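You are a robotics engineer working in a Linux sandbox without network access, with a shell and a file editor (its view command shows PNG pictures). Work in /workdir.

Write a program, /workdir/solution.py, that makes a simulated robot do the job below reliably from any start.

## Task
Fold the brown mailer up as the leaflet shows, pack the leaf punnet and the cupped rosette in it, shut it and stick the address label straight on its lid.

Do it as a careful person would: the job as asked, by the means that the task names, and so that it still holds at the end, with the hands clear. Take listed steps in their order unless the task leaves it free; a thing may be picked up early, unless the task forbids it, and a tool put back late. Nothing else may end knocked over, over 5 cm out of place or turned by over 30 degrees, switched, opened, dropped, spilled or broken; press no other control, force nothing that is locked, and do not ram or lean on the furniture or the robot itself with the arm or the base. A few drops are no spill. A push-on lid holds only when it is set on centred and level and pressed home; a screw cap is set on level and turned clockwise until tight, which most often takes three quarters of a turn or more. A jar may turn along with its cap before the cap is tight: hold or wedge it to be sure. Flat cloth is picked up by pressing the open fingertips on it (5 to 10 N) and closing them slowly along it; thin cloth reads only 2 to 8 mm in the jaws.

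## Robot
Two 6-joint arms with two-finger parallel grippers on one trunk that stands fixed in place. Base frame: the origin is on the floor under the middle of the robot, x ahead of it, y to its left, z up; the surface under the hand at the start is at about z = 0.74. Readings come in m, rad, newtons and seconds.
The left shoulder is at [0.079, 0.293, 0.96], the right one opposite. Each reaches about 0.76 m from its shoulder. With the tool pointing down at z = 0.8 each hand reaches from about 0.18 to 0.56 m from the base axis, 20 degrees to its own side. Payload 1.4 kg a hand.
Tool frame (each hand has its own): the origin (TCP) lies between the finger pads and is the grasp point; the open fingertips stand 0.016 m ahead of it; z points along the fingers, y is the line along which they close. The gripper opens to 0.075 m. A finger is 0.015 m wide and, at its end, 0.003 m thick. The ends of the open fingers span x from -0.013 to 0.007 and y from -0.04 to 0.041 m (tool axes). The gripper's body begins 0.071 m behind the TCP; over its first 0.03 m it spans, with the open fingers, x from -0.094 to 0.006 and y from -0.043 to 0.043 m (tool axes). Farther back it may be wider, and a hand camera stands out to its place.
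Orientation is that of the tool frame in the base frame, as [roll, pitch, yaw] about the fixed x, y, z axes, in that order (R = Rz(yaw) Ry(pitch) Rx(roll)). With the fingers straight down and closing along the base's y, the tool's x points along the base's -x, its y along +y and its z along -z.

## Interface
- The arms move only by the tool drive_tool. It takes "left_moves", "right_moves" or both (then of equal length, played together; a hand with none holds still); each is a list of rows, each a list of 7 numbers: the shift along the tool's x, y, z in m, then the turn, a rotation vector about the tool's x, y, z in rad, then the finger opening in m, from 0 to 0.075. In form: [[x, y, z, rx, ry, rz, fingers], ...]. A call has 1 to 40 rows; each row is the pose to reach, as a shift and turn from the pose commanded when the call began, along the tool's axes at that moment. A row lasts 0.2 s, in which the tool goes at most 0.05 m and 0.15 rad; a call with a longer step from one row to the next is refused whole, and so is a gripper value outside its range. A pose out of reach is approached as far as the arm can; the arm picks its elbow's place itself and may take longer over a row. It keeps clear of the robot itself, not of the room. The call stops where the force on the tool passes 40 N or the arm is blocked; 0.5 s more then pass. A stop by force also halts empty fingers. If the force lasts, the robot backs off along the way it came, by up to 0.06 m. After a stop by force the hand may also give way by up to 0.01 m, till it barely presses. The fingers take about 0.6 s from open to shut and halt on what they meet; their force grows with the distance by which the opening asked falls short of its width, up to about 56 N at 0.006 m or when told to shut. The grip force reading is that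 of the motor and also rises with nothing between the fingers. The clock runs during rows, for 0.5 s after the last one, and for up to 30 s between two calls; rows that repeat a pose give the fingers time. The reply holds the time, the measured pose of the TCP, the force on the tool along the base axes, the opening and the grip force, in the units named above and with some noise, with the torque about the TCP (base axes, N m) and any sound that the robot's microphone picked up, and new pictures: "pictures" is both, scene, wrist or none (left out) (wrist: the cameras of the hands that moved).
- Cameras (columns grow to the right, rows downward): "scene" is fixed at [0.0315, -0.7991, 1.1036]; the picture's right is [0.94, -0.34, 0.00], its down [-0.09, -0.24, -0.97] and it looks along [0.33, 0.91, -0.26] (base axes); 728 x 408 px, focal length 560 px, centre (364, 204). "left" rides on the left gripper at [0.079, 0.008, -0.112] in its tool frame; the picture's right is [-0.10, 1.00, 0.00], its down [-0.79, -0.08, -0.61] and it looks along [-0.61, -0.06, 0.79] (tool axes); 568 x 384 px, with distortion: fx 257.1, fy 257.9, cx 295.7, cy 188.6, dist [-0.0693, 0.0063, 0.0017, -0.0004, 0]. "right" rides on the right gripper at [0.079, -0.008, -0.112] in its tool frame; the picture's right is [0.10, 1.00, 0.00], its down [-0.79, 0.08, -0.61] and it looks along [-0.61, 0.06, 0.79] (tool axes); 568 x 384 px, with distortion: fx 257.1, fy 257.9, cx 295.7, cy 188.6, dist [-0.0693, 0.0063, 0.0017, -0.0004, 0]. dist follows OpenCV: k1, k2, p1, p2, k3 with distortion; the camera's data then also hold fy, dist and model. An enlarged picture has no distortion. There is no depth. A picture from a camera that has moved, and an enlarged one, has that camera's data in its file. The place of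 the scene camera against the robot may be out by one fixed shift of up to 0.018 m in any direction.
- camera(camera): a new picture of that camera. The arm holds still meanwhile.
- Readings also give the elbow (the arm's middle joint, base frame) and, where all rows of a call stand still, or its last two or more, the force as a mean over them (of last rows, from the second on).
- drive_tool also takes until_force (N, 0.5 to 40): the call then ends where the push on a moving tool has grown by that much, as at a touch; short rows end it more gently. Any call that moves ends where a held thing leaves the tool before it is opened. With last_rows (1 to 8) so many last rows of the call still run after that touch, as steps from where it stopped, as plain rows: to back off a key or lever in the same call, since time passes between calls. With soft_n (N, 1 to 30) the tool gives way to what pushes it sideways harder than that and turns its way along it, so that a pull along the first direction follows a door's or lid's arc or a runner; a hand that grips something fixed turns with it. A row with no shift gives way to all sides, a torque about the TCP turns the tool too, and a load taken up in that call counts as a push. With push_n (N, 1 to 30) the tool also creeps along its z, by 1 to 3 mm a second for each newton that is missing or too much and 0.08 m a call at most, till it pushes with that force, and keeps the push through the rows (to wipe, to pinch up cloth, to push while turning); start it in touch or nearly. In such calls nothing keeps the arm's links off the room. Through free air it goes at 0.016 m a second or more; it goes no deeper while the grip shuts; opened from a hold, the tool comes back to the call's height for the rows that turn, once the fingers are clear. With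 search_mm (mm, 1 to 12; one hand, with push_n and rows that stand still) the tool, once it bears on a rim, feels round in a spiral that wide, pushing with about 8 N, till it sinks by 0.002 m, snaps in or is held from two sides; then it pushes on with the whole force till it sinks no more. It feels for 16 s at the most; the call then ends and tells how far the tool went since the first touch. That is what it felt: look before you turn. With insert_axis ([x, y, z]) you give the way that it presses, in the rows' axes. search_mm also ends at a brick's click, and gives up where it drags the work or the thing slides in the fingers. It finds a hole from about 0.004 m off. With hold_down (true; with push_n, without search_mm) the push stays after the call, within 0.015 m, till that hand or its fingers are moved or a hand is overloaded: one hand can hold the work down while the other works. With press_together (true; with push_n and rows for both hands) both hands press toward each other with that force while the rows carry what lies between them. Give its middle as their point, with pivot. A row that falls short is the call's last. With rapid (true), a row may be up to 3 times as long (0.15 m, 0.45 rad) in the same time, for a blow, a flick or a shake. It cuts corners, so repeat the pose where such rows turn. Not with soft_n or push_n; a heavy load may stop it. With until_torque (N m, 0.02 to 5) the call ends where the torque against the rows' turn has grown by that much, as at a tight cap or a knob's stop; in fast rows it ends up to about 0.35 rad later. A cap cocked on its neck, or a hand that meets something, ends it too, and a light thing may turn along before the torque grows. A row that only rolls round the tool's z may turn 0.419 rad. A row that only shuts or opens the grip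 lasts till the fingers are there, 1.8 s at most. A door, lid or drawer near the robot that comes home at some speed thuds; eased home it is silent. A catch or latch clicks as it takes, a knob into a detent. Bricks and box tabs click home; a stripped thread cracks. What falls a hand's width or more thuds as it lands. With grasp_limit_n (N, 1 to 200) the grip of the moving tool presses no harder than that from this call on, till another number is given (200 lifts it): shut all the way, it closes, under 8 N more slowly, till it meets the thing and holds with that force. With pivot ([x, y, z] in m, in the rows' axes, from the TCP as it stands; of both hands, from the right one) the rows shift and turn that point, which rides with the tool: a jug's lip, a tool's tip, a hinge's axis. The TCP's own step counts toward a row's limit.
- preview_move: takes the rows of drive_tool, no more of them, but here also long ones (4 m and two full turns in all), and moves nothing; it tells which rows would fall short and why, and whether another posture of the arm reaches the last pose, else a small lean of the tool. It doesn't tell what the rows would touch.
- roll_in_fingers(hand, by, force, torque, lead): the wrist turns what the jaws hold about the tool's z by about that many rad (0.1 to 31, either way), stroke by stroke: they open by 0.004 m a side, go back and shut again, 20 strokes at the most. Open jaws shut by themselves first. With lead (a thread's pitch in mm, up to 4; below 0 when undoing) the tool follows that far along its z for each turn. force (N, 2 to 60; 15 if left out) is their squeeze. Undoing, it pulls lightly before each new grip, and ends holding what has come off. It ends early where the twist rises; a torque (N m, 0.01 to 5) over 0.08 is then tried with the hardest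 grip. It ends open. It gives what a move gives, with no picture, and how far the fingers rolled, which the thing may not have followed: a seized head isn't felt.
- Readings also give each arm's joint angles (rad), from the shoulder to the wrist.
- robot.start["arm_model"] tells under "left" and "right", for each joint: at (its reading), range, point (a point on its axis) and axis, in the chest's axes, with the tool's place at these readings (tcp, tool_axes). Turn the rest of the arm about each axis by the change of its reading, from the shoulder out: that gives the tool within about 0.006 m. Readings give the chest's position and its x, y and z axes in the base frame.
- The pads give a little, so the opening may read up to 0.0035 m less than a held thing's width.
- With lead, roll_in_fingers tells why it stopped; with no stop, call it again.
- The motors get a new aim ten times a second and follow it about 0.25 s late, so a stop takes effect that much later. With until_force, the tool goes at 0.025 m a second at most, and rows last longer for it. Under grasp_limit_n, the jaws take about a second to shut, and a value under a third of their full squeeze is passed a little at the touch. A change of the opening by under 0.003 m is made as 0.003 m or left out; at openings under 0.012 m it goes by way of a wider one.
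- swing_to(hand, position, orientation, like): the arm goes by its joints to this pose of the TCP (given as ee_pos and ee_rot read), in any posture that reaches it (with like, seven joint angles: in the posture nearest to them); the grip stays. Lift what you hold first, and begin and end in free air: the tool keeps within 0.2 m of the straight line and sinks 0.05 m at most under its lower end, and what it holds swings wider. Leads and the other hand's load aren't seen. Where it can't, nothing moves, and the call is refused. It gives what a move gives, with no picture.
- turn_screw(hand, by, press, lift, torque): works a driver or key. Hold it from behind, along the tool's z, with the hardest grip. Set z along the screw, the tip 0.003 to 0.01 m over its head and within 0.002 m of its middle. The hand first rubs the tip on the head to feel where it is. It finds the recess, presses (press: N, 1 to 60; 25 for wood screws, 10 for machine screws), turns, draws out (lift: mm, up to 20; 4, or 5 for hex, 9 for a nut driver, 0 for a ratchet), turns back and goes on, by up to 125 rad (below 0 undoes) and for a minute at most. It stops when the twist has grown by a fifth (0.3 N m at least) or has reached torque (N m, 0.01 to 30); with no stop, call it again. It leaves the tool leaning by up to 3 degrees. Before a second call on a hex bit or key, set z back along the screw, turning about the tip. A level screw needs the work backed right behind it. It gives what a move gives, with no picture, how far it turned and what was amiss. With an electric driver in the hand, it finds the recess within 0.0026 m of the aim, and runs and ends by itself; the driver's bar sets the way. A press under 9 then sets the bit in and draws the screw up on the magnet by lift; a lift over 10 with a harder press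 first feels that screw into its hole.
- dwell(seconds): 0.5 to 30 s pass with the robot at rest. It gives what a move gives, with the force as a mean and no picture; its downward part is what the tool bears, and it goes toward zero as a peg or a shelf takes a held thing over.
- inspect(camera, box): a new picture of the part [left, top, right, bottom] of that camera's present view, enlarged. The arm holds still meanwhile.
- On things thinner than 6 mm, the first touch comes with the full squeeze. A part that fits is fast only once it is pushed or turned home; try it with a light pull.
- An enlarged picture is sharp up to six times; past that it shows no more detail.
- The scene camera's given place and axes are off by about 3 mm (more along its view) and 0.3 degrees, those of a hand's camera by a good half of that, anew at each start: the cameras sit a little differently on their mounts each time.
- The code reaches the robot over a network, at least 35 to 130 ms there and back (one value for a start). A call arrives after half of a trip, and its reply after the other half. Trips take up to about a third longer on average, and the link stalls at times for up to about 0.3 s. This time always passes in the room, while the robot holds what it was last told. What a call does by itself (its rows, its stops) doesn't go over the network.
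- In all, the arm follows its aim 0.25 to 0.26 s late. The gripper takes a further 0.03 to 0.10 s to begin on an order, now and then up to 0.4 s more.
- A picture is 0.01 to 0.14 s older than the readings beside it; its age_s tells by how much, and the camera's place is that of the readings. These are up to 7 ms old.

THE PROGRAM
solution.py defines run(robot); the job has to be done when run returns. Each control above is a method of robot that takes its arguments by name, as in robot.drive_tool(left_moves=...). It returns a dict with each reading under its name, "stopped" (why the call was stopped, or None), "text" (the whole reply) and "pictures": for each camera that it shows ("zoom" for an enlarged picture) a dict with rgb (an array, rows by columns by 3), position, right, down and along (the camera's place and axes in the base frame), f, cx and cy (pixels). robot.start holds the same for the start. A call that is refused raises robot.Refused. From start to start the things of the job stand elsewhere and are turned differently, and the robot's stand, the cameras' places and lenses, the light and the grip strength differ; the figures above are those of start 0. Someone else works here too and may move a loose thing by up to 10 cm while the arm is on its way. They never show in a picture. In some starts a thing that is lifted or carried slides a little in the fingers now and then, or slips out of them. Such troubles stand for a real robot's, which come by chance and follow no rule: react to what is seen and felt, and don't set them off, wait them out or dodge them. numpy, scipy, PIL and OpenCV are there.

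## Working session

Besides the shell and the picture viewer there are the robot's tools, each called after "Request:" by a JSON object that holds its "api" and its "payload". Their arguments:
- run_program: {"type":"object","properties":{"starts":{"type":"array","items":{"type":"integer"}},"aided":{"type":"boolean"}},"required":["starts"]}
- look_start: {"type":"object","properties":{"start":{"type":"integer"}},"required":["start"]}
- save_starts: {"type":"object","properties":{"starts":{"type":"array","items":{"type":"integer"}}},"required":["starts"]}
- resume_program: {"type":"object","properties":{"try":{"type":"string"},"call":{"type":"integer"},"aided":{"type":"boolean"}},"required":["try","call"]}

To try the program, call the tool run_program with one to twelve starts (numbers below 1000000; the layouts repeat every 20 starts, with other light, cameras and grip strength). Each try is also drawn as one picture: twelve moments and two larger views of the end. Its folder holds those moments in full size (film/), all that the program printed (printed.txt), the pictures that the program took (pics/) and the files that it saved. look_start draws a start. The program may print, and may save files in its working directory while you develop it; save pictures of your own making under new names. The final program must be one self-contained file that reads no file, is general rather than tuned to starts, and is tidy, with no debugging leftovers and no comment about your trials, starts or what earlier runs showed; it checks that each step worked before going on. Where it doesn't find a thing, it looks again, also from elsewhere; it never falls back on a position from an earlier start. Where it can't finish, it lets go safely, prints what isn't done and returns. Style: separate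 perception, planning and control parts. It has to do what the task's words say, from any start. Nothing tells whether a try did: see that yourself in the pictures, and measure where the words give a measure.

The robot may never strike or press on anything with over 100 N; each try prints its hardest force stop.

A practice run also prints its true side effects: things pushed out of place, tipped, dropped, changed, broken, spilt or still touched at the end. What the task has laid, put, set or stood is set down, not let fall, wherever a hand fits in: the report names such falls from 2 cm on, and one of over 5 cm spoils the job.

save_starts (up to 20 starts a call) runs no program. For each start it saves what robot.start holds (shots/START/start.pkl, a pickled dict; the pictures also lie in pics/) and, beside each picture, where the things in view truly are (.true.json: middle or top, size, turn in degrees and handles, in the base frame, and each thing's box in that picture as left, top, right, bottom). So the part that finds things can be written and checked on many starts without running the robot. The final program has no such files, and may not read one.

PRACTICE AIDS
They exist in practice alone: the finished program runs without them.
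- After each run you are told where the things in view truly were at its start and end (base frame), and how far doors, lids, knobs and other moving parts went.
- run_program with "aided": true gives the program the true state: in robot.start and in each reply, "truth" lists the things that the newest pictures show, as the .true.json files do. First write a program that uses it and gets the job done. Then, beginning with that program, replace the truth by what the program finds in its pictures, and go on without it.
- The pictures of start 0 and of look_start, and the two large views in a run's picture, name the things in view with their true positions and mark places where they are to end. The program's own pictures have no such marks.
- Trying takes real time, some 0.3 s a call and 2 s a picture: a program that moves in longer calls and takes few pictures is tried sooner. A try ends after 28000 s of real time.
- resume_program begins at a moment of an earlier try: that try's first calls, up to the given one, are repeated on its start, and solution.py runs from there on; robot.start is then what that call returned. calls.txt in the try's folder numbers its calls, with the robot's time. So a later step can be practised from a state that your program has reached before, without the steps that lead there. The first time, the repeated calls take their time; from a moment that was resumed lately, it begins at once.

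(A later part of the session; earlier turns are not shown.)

```bash
cd /workdir && cat dev/e3.py dev/e9.py dev/e10.py dev/e11.py dev/e12.py; sed -n 1,94p dev/common.py | grep -n "def \|class " | cut -c1-150
```

```text
def mask_hands(p,arms):
    g=p.rgb.astype(np.float32); s=(g[...,0]-g[...,2])/(g[...,0]+g[...,2]+10); d=(cv2.GaussianBlur(s,(0,0),1.5)<0.08).astype(np.uint8)
    if p.hand and p.dist is not None:
        d[:130]=0; d[265:]=1; p.free=(cv2.dilate(d,np.ones((9,9)))==0).astype(np.float32)
    p.free[:4]=p.free[-4:]=0; p.free[:,:4]=p.free[:,-4:]=0

def survey(rig):
    table=0.74
    park={h:tip_pose(rot_z(s*0.3)@DOWN,[0.30,-s*0.27,0.93]) for h,s in (('left',-1),('right',1))}
    rig.play({h:rig.eased(h,rig.swing(h,[park[h]])) for h in HANDS},{h:OPEN for h in HANDS})
    sight=[]; blank=None; lags={h:[] for h in HANDS}
    for h,s in (('right',1),('left',-1)):
        arm=rig[h]
        T=tip_pose(rot_z(s*1.0)@rot_y(-0.2)@DOWN,[0.29,-s*0.16,0.94])
        rig.play({h:rig.eased(h,rig.swing(h,[T]))}); p=rig.look(h)
        fits=[fit_blank(p,B,0) for B in search_blank(p,table)]; f=max(fits,key=lambda f:f.matched)
        print(h,[(x.matched,round(x.share,2)) for x in fits])
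        assert f.good
        sight.append((p,f))
        if blank is None:
            B=p.pose@f.pose; blank=pose(rot_z(np.arctan2(B[1,0],B[0,0])),[B[0,3],B[1,3],table+CARD/2])
        cal,blank=calibrate(sight,blank,table); arm.calibration=cal[h]; arm.goal=arm.tool()
        for k,(yaw,tx,ty,u,v,w) in enumerate(((0.9,0,-0.3,0.12,-0.02,0.13),(1.5,0.3,-0.1,0.1,0.06,0.09),(1.7,-0.4,-0.5,0.07,0.05,0.1),(0.9,-0.5,-0.1,0.04,0.0,0.08),(0.1,-0.2,-0.4,0.02,-0.02,0.11),(0.1,0.5,-0.2,0.0,0.0,0.07),(0.7,0.35,-0.55,0.05,0.0,0.06),(1.0,0,0,0.1,0.0,0.07))):
            T=tip_pose(rot_z(s*yaw)@rot_y(ty)@rot_x(s*tx)@DOWN,apply(blank,[s*u,v,w]))
            if arm.margin(T)<0.05: print('skip',k); continue
            rig.play({h:rig.eased(h,rig.swing(h,[T]))}); p=rig.look(h)
            lags[h].append((arm.sense.copy(),arm.shortfall()))
            f=fit_blank(p,blank,(3.2 if k<2 else 1.6)*DEG); D=untwist(inv(p.pose)@blank@inv(f.pose))
            print(h,k,f.matched,round(f.share,2),'pred err',(D[:3]*1000).round(1),(D[3:]/DEG).round(2),'short',(arm.shortfall()*arm.sense/DEG).round(1))
            if f.good: sight.append((p,f))
            if k<3 or k==7: cal,blank=calibrate(sight,blank,table); arm.calibration=cal[h]; arm.goal=arm.calibration.tool(arm.aim,0)
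        arm.friction+=np.median([a*b for a,b in lags[h]],0); print('friction',arm.friction/DEG)
        rig.play({h:rig.eased(h,rig.swing(h,[park[h]]))})
    cal,blank=calibrate(sight,blank,table)
    for h in HANDS: rig[h].calibration=cal[h]; rig[h].goal=cal[h].tool(rig[h].aim,0); print(h,cal[h].values[:15]/DEG,cal[h].values[15:18]*1000)
    print('blank',blank[:3,3]*1000,np.arctan2(blank[1,0],blank[0,0])/DEG)
    return blank

def run(robot):
    robot=Spy(robot); rig=Rig(robot); blank=survey(rig)
    checkpoint(robot,'cal',rig,blank)
    h='right'; arm=rig[h]; cam=Picture(robot.start['pictures']['scene'])
    for which,g in (('y',0.075),('x',0.075),('x',0.0)):
        p=np.array([0.36,-0.36,0.93]); d=unit(cam.pose[:3,3]-p-[0,0,0.04]); z=unit(-Z+d*d[2])
        R=axes(z,np.cross(d,z)*-1 if which=='y' else d)
        if arm.margin(tip_pose(R,p))<0: R=R@rot_z(np.pi)
        rig.play({h:rig.eased(h,rig.swing(h,[tip_pose(R,p)]))},{h:g}); rig.settle(h)
        x,y=cam.project(p+[0,0,0.07]); z1=rig.look('scene',[x-150,y-85,x+150,y+85]); x,y=cam.project(p+[0,0,0.02]); z2=rig.look('scene',[x-62,y-35,x+62,y+35])
        keep(f'por_{which}{g}',(z1,z2,arm.tool(),rig.look(h)))
    rng=np.random.default_rng(0); R=rot_z(1.0)@rot_y(-0.3)@DOWN; p=apply(blank,[0.1,0,0.06])
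    rig.play({h:rig.eased(h,rig.swing(h,[tip_pose(R,p)]))})
    for k in range(16):
        d=unit(rng.normal(size=3))*(0.03,0.01,0.004,0.002)[k//4]; p=p+d*[1,1,0.6]
        rig.move(h,tip_pose(R,p),speed=0.04); a=arm.lag()*1000; n=robot.calls; rig.settle(h); print(a.round(1),(arm.lag()*1000).round(1),robot.calls-n,(arm.bias/DEG).round(1))
def plan(L):
    S=drive(L,'right',lean(10,100,18),lean(10,60,18),(92,195),heading(255*DEG),(0,49,0),X,100,'back',g=0.075,gap=9,cuts=(4,10,25,45,70)); report(L,S)
    return S,find_hold(L,'left',[S],[(u,v) for u in (-20,0,20) for v in (-25,0)],ON_BASE)
def run(robot):
    L=lab(robot); robot,rig=L.robot,L.rig
    drag(L,flat_pose(.30,-.09,-100)); L.see('dragged')
    S,H=plan(L); L.hold('left',*H,16); print(L.loc('left'),L.force('left')); L.see('held'); L.save('held')
    S,_=plan(L); run_stroke(L,S); L.save('b100')
    run_stroke(L,back(S,50),start=False); back_off(L,'right',way=(30,20,30)); L.see('released'); L.save('b1')
def back(S,to):
    B=Stroke(S.h,S.g,S.pt)
    for r in S.rows[::-2]:
        if r[2].angles['back']>to*DEG: B.add(r[0],[0,0,0],r[2])
    return B
def plan(L):
    S=scoop(L,'right',[(0,182,10,0,6,0,0),(8,182,10,0,6,1,0,7,2),(8,180,12,30,6,1,0,8,2),(8,148,22,30,5,1,0,8,2),(16,148,22,30,3.5,1.5,0,4,2),(30,148,22,30,3,1.5,3,6,2),(50,160,20,30,2,1,10,7,2),(75,170,20,30,0,1,25,8,2),(100,180,10,25,0,1,25,8,2)],(92,194.5),252,(0,49,0),X,'back')
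    report(L,S); print([round(L.rig['right'].margin(r[0]),2) for r in S.rows if r[3]]); return S
def run(robot):
    L=lab(robot); S=plan(L); run_stroke(L,S); L.save('b100')
PICS='both'
def backfold(L):
    R0,R1=lean(50,0,35),lean(25,10,25); A=(98,168,-6); B=(55,100,-3)
    S=sweepk(L,'right','back',[(20,R0,A,0,1,0),(100,R0,A,1.5,16,0),(125,R1,(85,155,-4),1.5,6,0),(140,R1,B,3,7,0),(165,R1,B,8,6,0),(165,R1,B,8,2,2),(140,R1,B,2,5,0),(125,R1,(85,155,-4),1,6,0),(100,R0,A,0,5,0),(62,R0,A,0,8,0)]); report(L,S)
    return S
def front(L):
    S=scoop(L,'right',[(0,170,10,0,6.5,0,0,75),(8,170,10,0,6.5,2,0,75,5,2),(8,172,12,28,6.5,2,0,75,8,0),(8,200,22,28,6,2,0,75,7,2),(30,200,25,28,4,3.5,2,75,6,2),(65,195,25,28,1,3,14,75,7,0),(115,190,20,28,0,3.5,20,60,7,2),(75,190,20,25,0,1,20,65,5,0),(40,190,22,25,0,0,14,70,5,0)],(45,-112.9),90,(0,-49,0),-X,'front'); report(L,S)
    return S
def frontfold(L):
    R=lean(185,-70,25); A=(0,-96,-5)
    S=sweepk(L,'right','front',[(35,R,A,0,1,0),(110,R,A,3,8,0),(140,R,A,4,4,0),(175,R,A,10,6,0),(175,R,A,10,2,2),(140,R,A,2,5,0),(65,R,A,0,9,0)]); report(L,S)
    return S
def hold_front(L,S): return find_hold(L,'left',[S],[(u,v) for u in (-45,-25,0) for v in (0,15,30)],(-72,72,-10,42))
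def hold_chain(L,*S): return find_hold(L,'left',S,[(-u,v) for u in (145,170,190) for v in (0,)],(-207,-132,-38,38))
def run(robot):
    L=lab(robot); robot,rig=L.robot,L.rig; h='right'; L.unhold('left')
    drag(L,flat_pose(.38,-.10,-90)); park(L,h); L.see('dragged')
    S=front(L); L.hold('left',*hold_front(L,S),24); L.see('held'); L.save('held')
    run_stroke(L,front(L)); back_off(L,h,way=(10,-15,55)); L.unhold('left'); L.see('released'); L.save('f1')
    L.hold('left',*hold_chain(L,backfold(L)),24); L.see('held')
    enter(L,backfold(L),(45,0,10)); back_off(L,h,way=(55,10,20)); L.see('released'); L.save('b2')
    run_stroke(L,frontfold(L),up=40); back_off(L,h,50); L.see('released'); L.save('f2')
PICS='both'
def front(L,M):
    R=padR(180,270,12,20); R2=padR(180,270,5,25); sd=-np.sign(R[1,1]); E=(45,-112.9,-1.5)
    S=follow(L,'right','front',[(0,R,(45,-124,-8),(0,sd,22),(0,0),50,1,0),(0,R,E,(0,sd,22),(3,1),50,5,0),(0,R,E,(0,sd,22),(3,2),50,2,2),(30,R,E,(0,sd,22),(2.5,3.5),50,6,2),(70,R,E,(0,sd,22),(0,3.5),36,6,0),(100,R2,E,(0,sd,18),(0,3.5),24,5,0),(100,R2,E,(0,sd,18),(0,3.5),24,1,2),(70,R,E,(0,sd,22),(0,1),36,5,0),(30,R,E,(0,sd,22),(0,0),50,6,0)],M)
    return S
def plan(L):
    for al in (28,):
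      for sig in (35,42):
        T,M=vhold(L,'left',-45,al,sig=sig); S=front(L,M); report(L,S); q=inverse('left',T); b=arm_balls('left',q,.075)
        print(al,sig,bend(S),L.rig['left'].margin(T),q[2]-FOREARM_BEND,gap_between(b,S.balls()),{n:int(x*1000) for n,x in zip(PANELS,Blocks(M.boxes()).gaps(b)) if x<0.01},Blocks(L.things).gaps(b))
def run(robot):
    L=lab(robot); robot,rig=L.robot,L.rig; h='right'
    if rig['left'].push[2]<-1: L.unhold('left')
    park(L,'right'); L.see('start')
    T,M=vhold(L,'left',-45,28,sig=42); L.go('left',shift([0,0,.045])@T,.075); L.path('left',[T],0.025)
    rig.play({'left':[T]*5},None,{'left':[[0,0,-24*k] for k in (.2,.45,.7,1,1)]}); flat=L.M; L.see('rocked',move=False); print(where(robot),rig['left'].lag()*1000)
    S=front(L,M); L.M=M; L.go(h,shift([0,0,.035])@S.rows[0][0],.05); L.M=flat; L.path(h,[S.rows[0][0]]); run_stroke(L,S,start=False); back_off(L,h,way=(10,-10,55)); L.unhold('left',60); L.see('released'); L.save('f1')
2:def mask_hands(p,arms):
7:def status(robot,rig,tag,cam='scene',box=None):
11:def lean(yaw,toward=0.0,by=0.0):
14:def boxaround(robot,B,half=130,p=(0,0.03,0.04)):
17:def angles(robot):
19:def where(robot):
21:def st(robot,tag='',pictures='both'):
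28:def top_of(b): return apply(b[0],np.c_[b[1].corners,np.zeros(len(b[1].corners))])[:,2].max()
29:class Lab:
31:    def __init__(s,robot,rig,M,things): s.robot,s.rig,s.M,s.things=robot,rig,M,{n:(T,b if isinstance(b,Slab) else cuboid(*(2*np.array(b)))) for n,(
32:    def P(s,R,p,pt=TIP): return s.M.pose@tip_pose(R,np.array(p,float)*MM,pt)
33:    def F(s,f): return np.array(f,float)@s.M.pose[:3,:3].T
34:    def loc(s,h,pt=TIP): return (apply(inv(s.M.pose)@s.rig[h].tool(),pt)*1000).round(1)
35:    def force(s,h): return (s.rig[h].force@s.M.pose[:3,:3]).round(1)
36:    def room(s,h,g=None):
39:    def go(s,h,T,g=None):
43:    def path(s,h,Ts,speed=0.04,g=None,f=None,ease=True,**o):
46:    def hold(s,h,R,p,g,f=16):
49:    def unhold(s,h,up=40):
51:    def see(s,tag='',pictures='both',move=True):
53:    def take(s,move=True):
67:    def save(s,name): checkpoint(s.robot,name,s.rig,s.M,s.things)
68:def lab(robot):
70:def FT(g,sign): return TIP+[0,sign*(g/2+0.0012),0]
71:def about(p,axis,a):
73:def check(L,h,Ts,g,tag=''):
80:class Stroke:
82:    def __init__(s,h,g,pt): s.h,s.g,s.pt,s.rows=h,g,pt,[]
83:    def add(s,T,f,M,cut=False,g=None): s.rows.append((T,np.array(f,float),M,cut,s.g if g is None else g))
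84:    def sample(s,n=8): return [s.rows[int(k)] for k in np.linspace(0,len(s.rows)-1,n)]
85:    def balls(s): return np.vstack([arm_balls(s.h,inverse(s.h,r[0]),r[4]) for r in s.sample()])
86:def report(L,S,skip=()):
```

```bash
cd /workdir && cat src/c_cam.py src/d_flat.py
```

```text
# ======================================================================
# Perception: cameras
# ======================================================================

class Picture:
    """A picture with its lens and the pose of its camera in the base frame."""

    def __init__(self, data):
        self.rgb = np.asarray(data["rgb"])
        self.height, self.width = self.rgb.shape[:2]
        self.focal = np.array([data["f"], data.get("fy", data["f"])], float)
        self.centre = np.array([data["cx"], data["cy"]], float) - PIXEL_ORIGIN
        self.dist = None if data.get("dist") is None else np.asarray(data["dist"], float)
        U, _, V = np.linalg.svd(np.array([data["right"], data["down"], data["along"]], float).T)
        self.pose = pose(U @ V, data["position"])
        self.hand = None
        self.free = np.ones((self.height, self.width), np.float32)

    def pixels(self, points):
        """Where points given in the camera's frame appear."""
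        depth = np.maximum(points[..., 2], 1e-3)
        x, y = points[..., 0] / depth, points[..., 1] / depth
        if self.dist is not None:
            k1, k2, p1, p2, k3 = self.dist
            r2 = np.minimum(x * x + y * y, 4.0)
            gain = 1 + r2 * (k1 + r2 * (k2 + r2 * k3))
            x, y = (x * gain + 2 * p1 * x * y + p2 * (r2 + 2 * x * x),
                    y * gain + p1 * (r2 + 2 * y * y) + 2 * p2 * x * y)
        return self.centre + self.focal * np.stack([x, y], -1)

    def project(self, points):
        return self.pixels(apply(inv(self.pose), points))

    def rays(self, pixels):
        """Directions of sight in the base frame."""
        seen = (np.asarray(pixels, float) - self.centre) / self.focal
        x, y = seen[..., 0], seen[..., 1]
        if self.dist is not None:
            k1, k2, p1, p2, k3 = self.dist
            for _ in range(8):
                r2 = x * x + y * y
                gain = 1 + r2 * (k1 + r2 * (k2 + r2 * k3))
                x, y = ((seen[..., 0] - 2 * p1 * x * y - p2 * (r2 + 2 * x * x)) / gain,
                        (seen[..., 1] - p1 * (r2 + 2 * y * y) - 2 * p2 * x * y) / gain)
        return np.stack([x, y, np.ones_like(x)], -1) @ self.pose[:3, :3].T

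    def on_level(self, pixels, z):
        rays = self.rays(pixels)
        return self.pose[:3, 3] + rays * ((z - self.pose[2, 3]) / rays[..., 2:3])

    def sees(self, points):
        """Which points, given in the camera's frame, fall on a free part of the picture."""
        ahead = (points[..., 2] > 0.02) & (np.hypot(points[..., 0], points[..., 1]) < 1.7 * points[..., 2])
        return ahead & (sample(self.free, self.pixels(points), 0.0) > 0.99)

    def brightness(self, blur):
        return np.log(cv2.GaussianBlur(self.rgb.astype(np.float32).sum(2), (0, 0), blur) + 30)

    def level_view(self, image, z, corner, size, cell):
        """An image of this camera redrawn on a level plane (rows along x), and where it is valid."""
        i, j = np.meshgrid(np.arange(size[0]), np.arange(size[1]), indexing="ij")
        points = apply(inv(self.pose), np.stack([corner[0] + i * cell, corner[1] + j * cell, np.full(i.shape, z)], -1))
        return sample(image, self.pixels(points)), self.sees(points)


PIXEL_ORIGIN = 0.0


def sample(image, pixels, outside=None):
    """Values of an image at fractional pixels."""
    shape = pixels.shape[:-1]
    flat = np.clip(pixels.reshape(-1, 2), -1e4, 1e4).astype(np.float32)
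    count = len(flat)
    if count == 0:
        return np.zeros(shape + image.shape[2:], image.dtype)
    flat = np.resize(flat, (-(-count // 512), 512, 2))
    border = cv2.BORDER_REPLICATE if outside is None else cv2.BORDER_CONSTANT
    values = cv2.remap(image, flat, None, cv2.INTER_LINEAR, borderMode=border, borderValue=outside or 0)
    return values.reshape((-1,) + image.shape[2:])[:count].reshape(shape + image.shape[2:])


# ======================================================================
# Perception: the flat blank, and the calibration of the arms against it
# ======================================================================

BLANK_HALF = MM * np.array([
    (0, 265), (48, 265), (54, 263.7), (61.4, 258.6), (66.2, 251), (67.6, 245), (67.6, 208), (72.7, 208),
    (72.7, 201.4), (126.3, 182.1), (126.3, 155.8), (117.6, 144.1), (106, 131.8), (98.7, 125.7), (90.6, 120.7),
    (81, 117.1), (72.5, 116.4), (72.3, 112.9), (79.8, 112.9), (80.5, 110.2), (100.3, 109.3), (125.1, 94.6),
    (125.1, 56.9), (121.3, 53.3), (125, 50.6), (147.6, 50.6), (147.6, 46.5), (214.6, 43.7), (214.6, 10),
    (217, 5), (217, 0), (217, -5), (214.6, -10), (214.6, -43.7), (147.6, -46.5), (147.6, -50.6), (125, -50.6),
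    (121.3, -53.3), (125.1, -56.9), (125.1, -94.6), (100.3, -109.3), (80.5, -110.2), (79.8, -112.9),
    (11.5, -112.9), (8, -104), (0, -101)])
SLOT = MM * np.array([(74, 11.3), (74, -11.3), (79.3, -11.3), (79.3, 11.3), (74, 11.3)])


def outline_samples(step=0.003):
    """Points along the upper edges of the flat blank, and their outward normals."""
    points, normals = [], []
    for line in (BLANK_HALF, SLOT):
        for a, b in zip(line[:-1], line[1:]):
            length = np.linalg.norm(b - a)
            if length > 0.007:
                along = (b - a) / length
                for s in np.linspace(0.002, length - 0.002, max(2, int(length / step))):
                    for side in (1, -1):
                        points.append(np.r_[(a + s * along) * [side, 1], CARD / 2])
                        normals.append([-side * along[1], along[0], 0])
    return np.array(points), np.array(normals)


OUTLINE, OUTLINE_NORMALS = outline_samples()


def search_blank(picture, table, count=4):
    """Likely poses of the flat blank, best first, by matching its outline all over the table."""
    cell, corner, size = 0.004, (-0.1, -0.6), (240, 300)
    view, valid = picture.level_view(picture.brightness(1.0), table + CARD, corner, size, cell)
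    valid = cv2.erode(valid.astype(np.uint8), np.ones((3, 3), np.uint8))
    slope = np.stack([cv2.Sobel(view, cv2.CV_32F, 0, 1), cv2.Sobel(view, cv2.CV_32F, 1, 0)], -1) / 4
    slope *= (valid / np.maximum(np.linalg.norm(slope, axis=2), 0.15))[..., None]
    slope = cv2.GaussianBlur(slope, (0, 0), 1.3)
    reach, found = 72, []
    for yaw in np.arange(0, 360, 3) * DEG:
        R = rot_z(yaw)
        cells = np.round(OUTLINE @ R.T / cell).astype(int) + reach
        template = np.zeros((2 * reach + 1, 2 * reach + 1, 2), np.float32)
        np.add.at(template, (cells[:, 0], cells[:, 1]), -(OUTLINE_NORMALS @ R.T)[:, :2])
        score = cv2.matchTemplate(slope, template, cv2.TM_CCORR)
        i, j = np.unravel_index(score.argmax(), score.shape)
        found.append((score[i, j], yaw, [corner[0] + (i + reach) * cell, corner[1] + (j + reach) * cell]))
    best = []
    for _, yaw, xy in sorted(found, key=lambda f: -f[0]):
        if all(abs(wrap(yaw - other)) > 5 * DEG for other, _ in best):
            best.append((yaw, xy))
    return [pose(rot_z(yaw), [*xy, table + CARD / 2]) for yaw, xy in best[:count]]


class OutlineFit:
    """The pose of the flat blank in a camera's frame, fitted to the edges of its picture."""

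    def __init__(self, picture, start, reaches):
        image = picture.brightness(0.7)
        self.pose = start
        for reach in reaches:
            points = apply(self.pose, OUTLINE)
            at = picture.pixels(points)
            along = picture.pixels(apply(self.pose, OUTLINE + np.cross(OUTLINE_NORMALS, Z) * MM)) - at
            across = np.c_[-along[:, 1], along[:, 0]] / (np.linalg.norm(along, axis=1, keepdims=True) + 1e-9)
            outward = picture.pixels(apply(self.pose, OUTLINE + OUTLINE_NORMALS * MM)) - at
            across *= np.sign((outward * across).sum(1, keepdims=True))
            offset, fall = steepest_fall(image, at, across, reach)
            visible = picture.sees(points)
            usable = visible & (fall > 0.04)
            slopes = np.stack([((picture.pixels(apply(twist(1e-4 * e), points)) - at) * across).sum(1) / 1e-4
                               for e in np.eye(6)], 1)
            step = np.zeros(6)
            for _ in range(5):
                weight = usable / (1 + ((offset - slopes @ step) / (0.2 * reach + 0.1)) ** 2)
                self.information = slopes.T @ (slopes * weight[:, None]) + np.diag([1e4] * 3 + [1e2] * 3)
                step = np.linalg.solve(self.information, slopes.T @ (weight * offset))
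            self.pose = twist(step) @ self.pose
        self.matched = int((usable & (np.abs(offset - slopes @ step) < 1)).sum())
        self.share = self.matched / max(int(visible.sum()), 1)
        self.good = self.matched > 70 and self.share > 0.62


def steepest_fall(image, at, across, reach):
    """Offset and size of the steepest fall in brightness along short lines through the given pixels."""
    steps = np.arange(-reach - 1, reach + 1.01, 0.5)
    profile = sample(image, at[:, None] + steps[None, :, None] * across[:, None])
    fall = profile[:, :-4] - profile[:, 4:]
    k, rows = np.clip(fall.argmax(1), 1, fall.shape[1] - 2), np.arange(len(at))
    a, b, c = fall[rows, k - 1], fall[rows, k], fall[rows, k + 1]
    return steps[k + 2] + 0.5 * np.clip(0.5 * (a - c) / np.minimum(a - 2 * b + c, -1e-6), -1, 1), b


def fit_blank(picture, guess, doubt):
    """Fit the blank near a guessed pose, when the camera's aim may be out by the angle `doubt`."""
    start = inv(picture.pose) @ guess
    if doubt > 0:
        image, best = picture.brightness(2.5), -np.inf
        points = apply(start, OUTLINE[::3])
        beside = apply(start, (OUTLINE + OUTLINE_NORMALS * MM)[::3])
        span = np.arange(-doubt, doubt + 1e-6, 0.8 * DEG)
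        for roll in span[::2]:
            turns = [from_rotvec([a, b, roll]) for a in span for b in span]
            turned = points @ np.transpose(turns, (0, 2, 1))
            at = picture.pixels(turned)
            out = picture.pixels(beside @ np.transpose(turns, (0, 2, 1))) - at
            out *= 4 / (np.linalg.norm(out, axis=-1, keepdims=True) + 1e-9)
            fall = np.clip(sample(image, at - out) - sample(image, at + out), -0.1, 0.2)
            score = (fall * picture.sees(turned)).sum(1)
            if score.max() > best:
                best, turn = score.max(), turns[score.argmax()]
        start = pose(turn, np.zeros(3)) @ start
    return OutlineFit(picture, start, (12, 10, 8, 6, 5, 4, 3, 3, 2, 2))


class Calibration:
    """How a hand truly lies, given its motors' readings."""

    PRIOR = np.r_[np.zeros(6), np.array([0.15, 0.11, 0.05, 0.09, 0.1, 0.06]) * DEG, 0.07 * DEG, 0.04 * DEG,
                  0.7 * DEG, np.zeros(6)]
    SPREAD = np.r_[np.full(6, 3 * DEG), np.full(6, 0.06 * DEG), 0.05 * DEG, 0.05 * DEG, 0.3 * DEG,
                   np.full(3, 1.2 * MM), np.full(3, 0.15 * DEG)]

    def __init__(self, hand, values=None):
        self.hand = hand
        self.values = self.PRIOR.copy() if values is None else values
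        self.mount_error = twist(self.values[15:21])

    @property
    def sag(self):
        return np.r_[self.values[12], self.values[12:15], self.values[14], self.values[14]]

    def error(self, q, sense, weight=None):
        """True minus read joint angles: offsets, play against the last motion, and sag."""
        weight = gravity_torque(self.hand, q) if weight is None else weight
        return self.values[:6] - self.values[6:12] * sense + self.sag * weight

    def tool(self, q, sense, weight=None):
        return forward(self.hand, q + self.error(q, sense, weight))


def calibrate(sightings, blank, table):
    """Fit both arms' calibrations and the pose of the flat blank to (picture, outline fit) pairs."""
    size = len(Calibration.PRIOR)
    floor = np.diag([0.3 * MM] * 3 + [0.06 * DEG] * 3) ** 2
    whiten = [np.linalg.inv(np.linalg.cholesky(np.linalg.inv(fit.information) + floor)) for _, fit in sightings]
    weights = [gravity_torque(p.hand, p.joints) for p, _ in sightings]

    def unpack(x):
        arms = {h: Calibration(h, Calibration.PRIOR + Calibration.SPREAD * x[k * size:(k + 1) * size])
                for k, h in enumerate(HANDS)}
        moved = pose(rot_z(0.1 * x[-1]) @ blank[:3, :3], [*(blank[:2, 3] + 0.05 * x[-4:-2]), table + CARD / 2 + 2 * MM * x[-2]])
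        return arms, moved

    def residuals(x):
        arms, moved = unpack(x)
        out = [x]
        for (p, fit), W, weight in zip(sightings, whiten, weights):
            camera = arms[p.hand].tool(p.joints, p.sense, weight) @ arms[p.hand].mount_error @ p.mount
            r = W @ untwist(inv(camera) @ moved @ inv(fit.pose))
            out.append(r / (1 + r @ r / 40) ** 0.25)
        return np.concatenate(out)

    return unpack(least_squares(residuals, np.zeros(2 * size + 4), max_nfev=15).x)
```

```bash
cd /workdir; wc -l src/*.py dev/*.py; ls runs | tail -5
```

```text
   179 src/a_geom.py
    96 src/b_body.py
    80 src/b_box.py
    81 src/c_cam.py
   169 src/d_flat.py
    59 src/e_plan.py
   149 src/e_stroke.py
   198 src/f_ctl.py
     6 dev/build.py
    19 dev/cal1.py
    33 dev/cal2.py
   266 dev/common.py
    79 dev/common2.py
    36 dev/ctl0.py
    51 dev/e1.py
     5 dev/e10.py
    22 dev/e11.py
    17 dev/e12.py
    11 dev/e13.py
     8 dev/e14.py
    25 dev/e15.py
    16 dev/e16.py
    21 dev/e17.py
    11 dev/e18.py
    38 dev/e19.py
    22 dev/e2.py
    21 dev/e20.py
     7 dev/e21.py
    11 dev/e22.py
     9 dev/e23.py
    55 dev/e3.py
    24 dev/e4.py
    16 dev/e5.py
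    24 dev/e6.py
    13 dev/e7.py
    15 dev/e8.py
    14 dev/e9.py
    56 dev/flat.py
    77 dev/kin.py
    27 dev/lay.py
  1047 dev/lib.py
   875 dev/lib_old.py
    13 dev/mont.py
     6 dev/off.py
    17 dev/ov.py
    14 dev/piv.py
    31 dev/pr.py
    21 dev/pv.py
     8 dev/rect.py
    36 dev/spy.py
     9 dev/t1.py
  4143 total
046_start1
047_start1
048_start1
049_start1
050_start1
```

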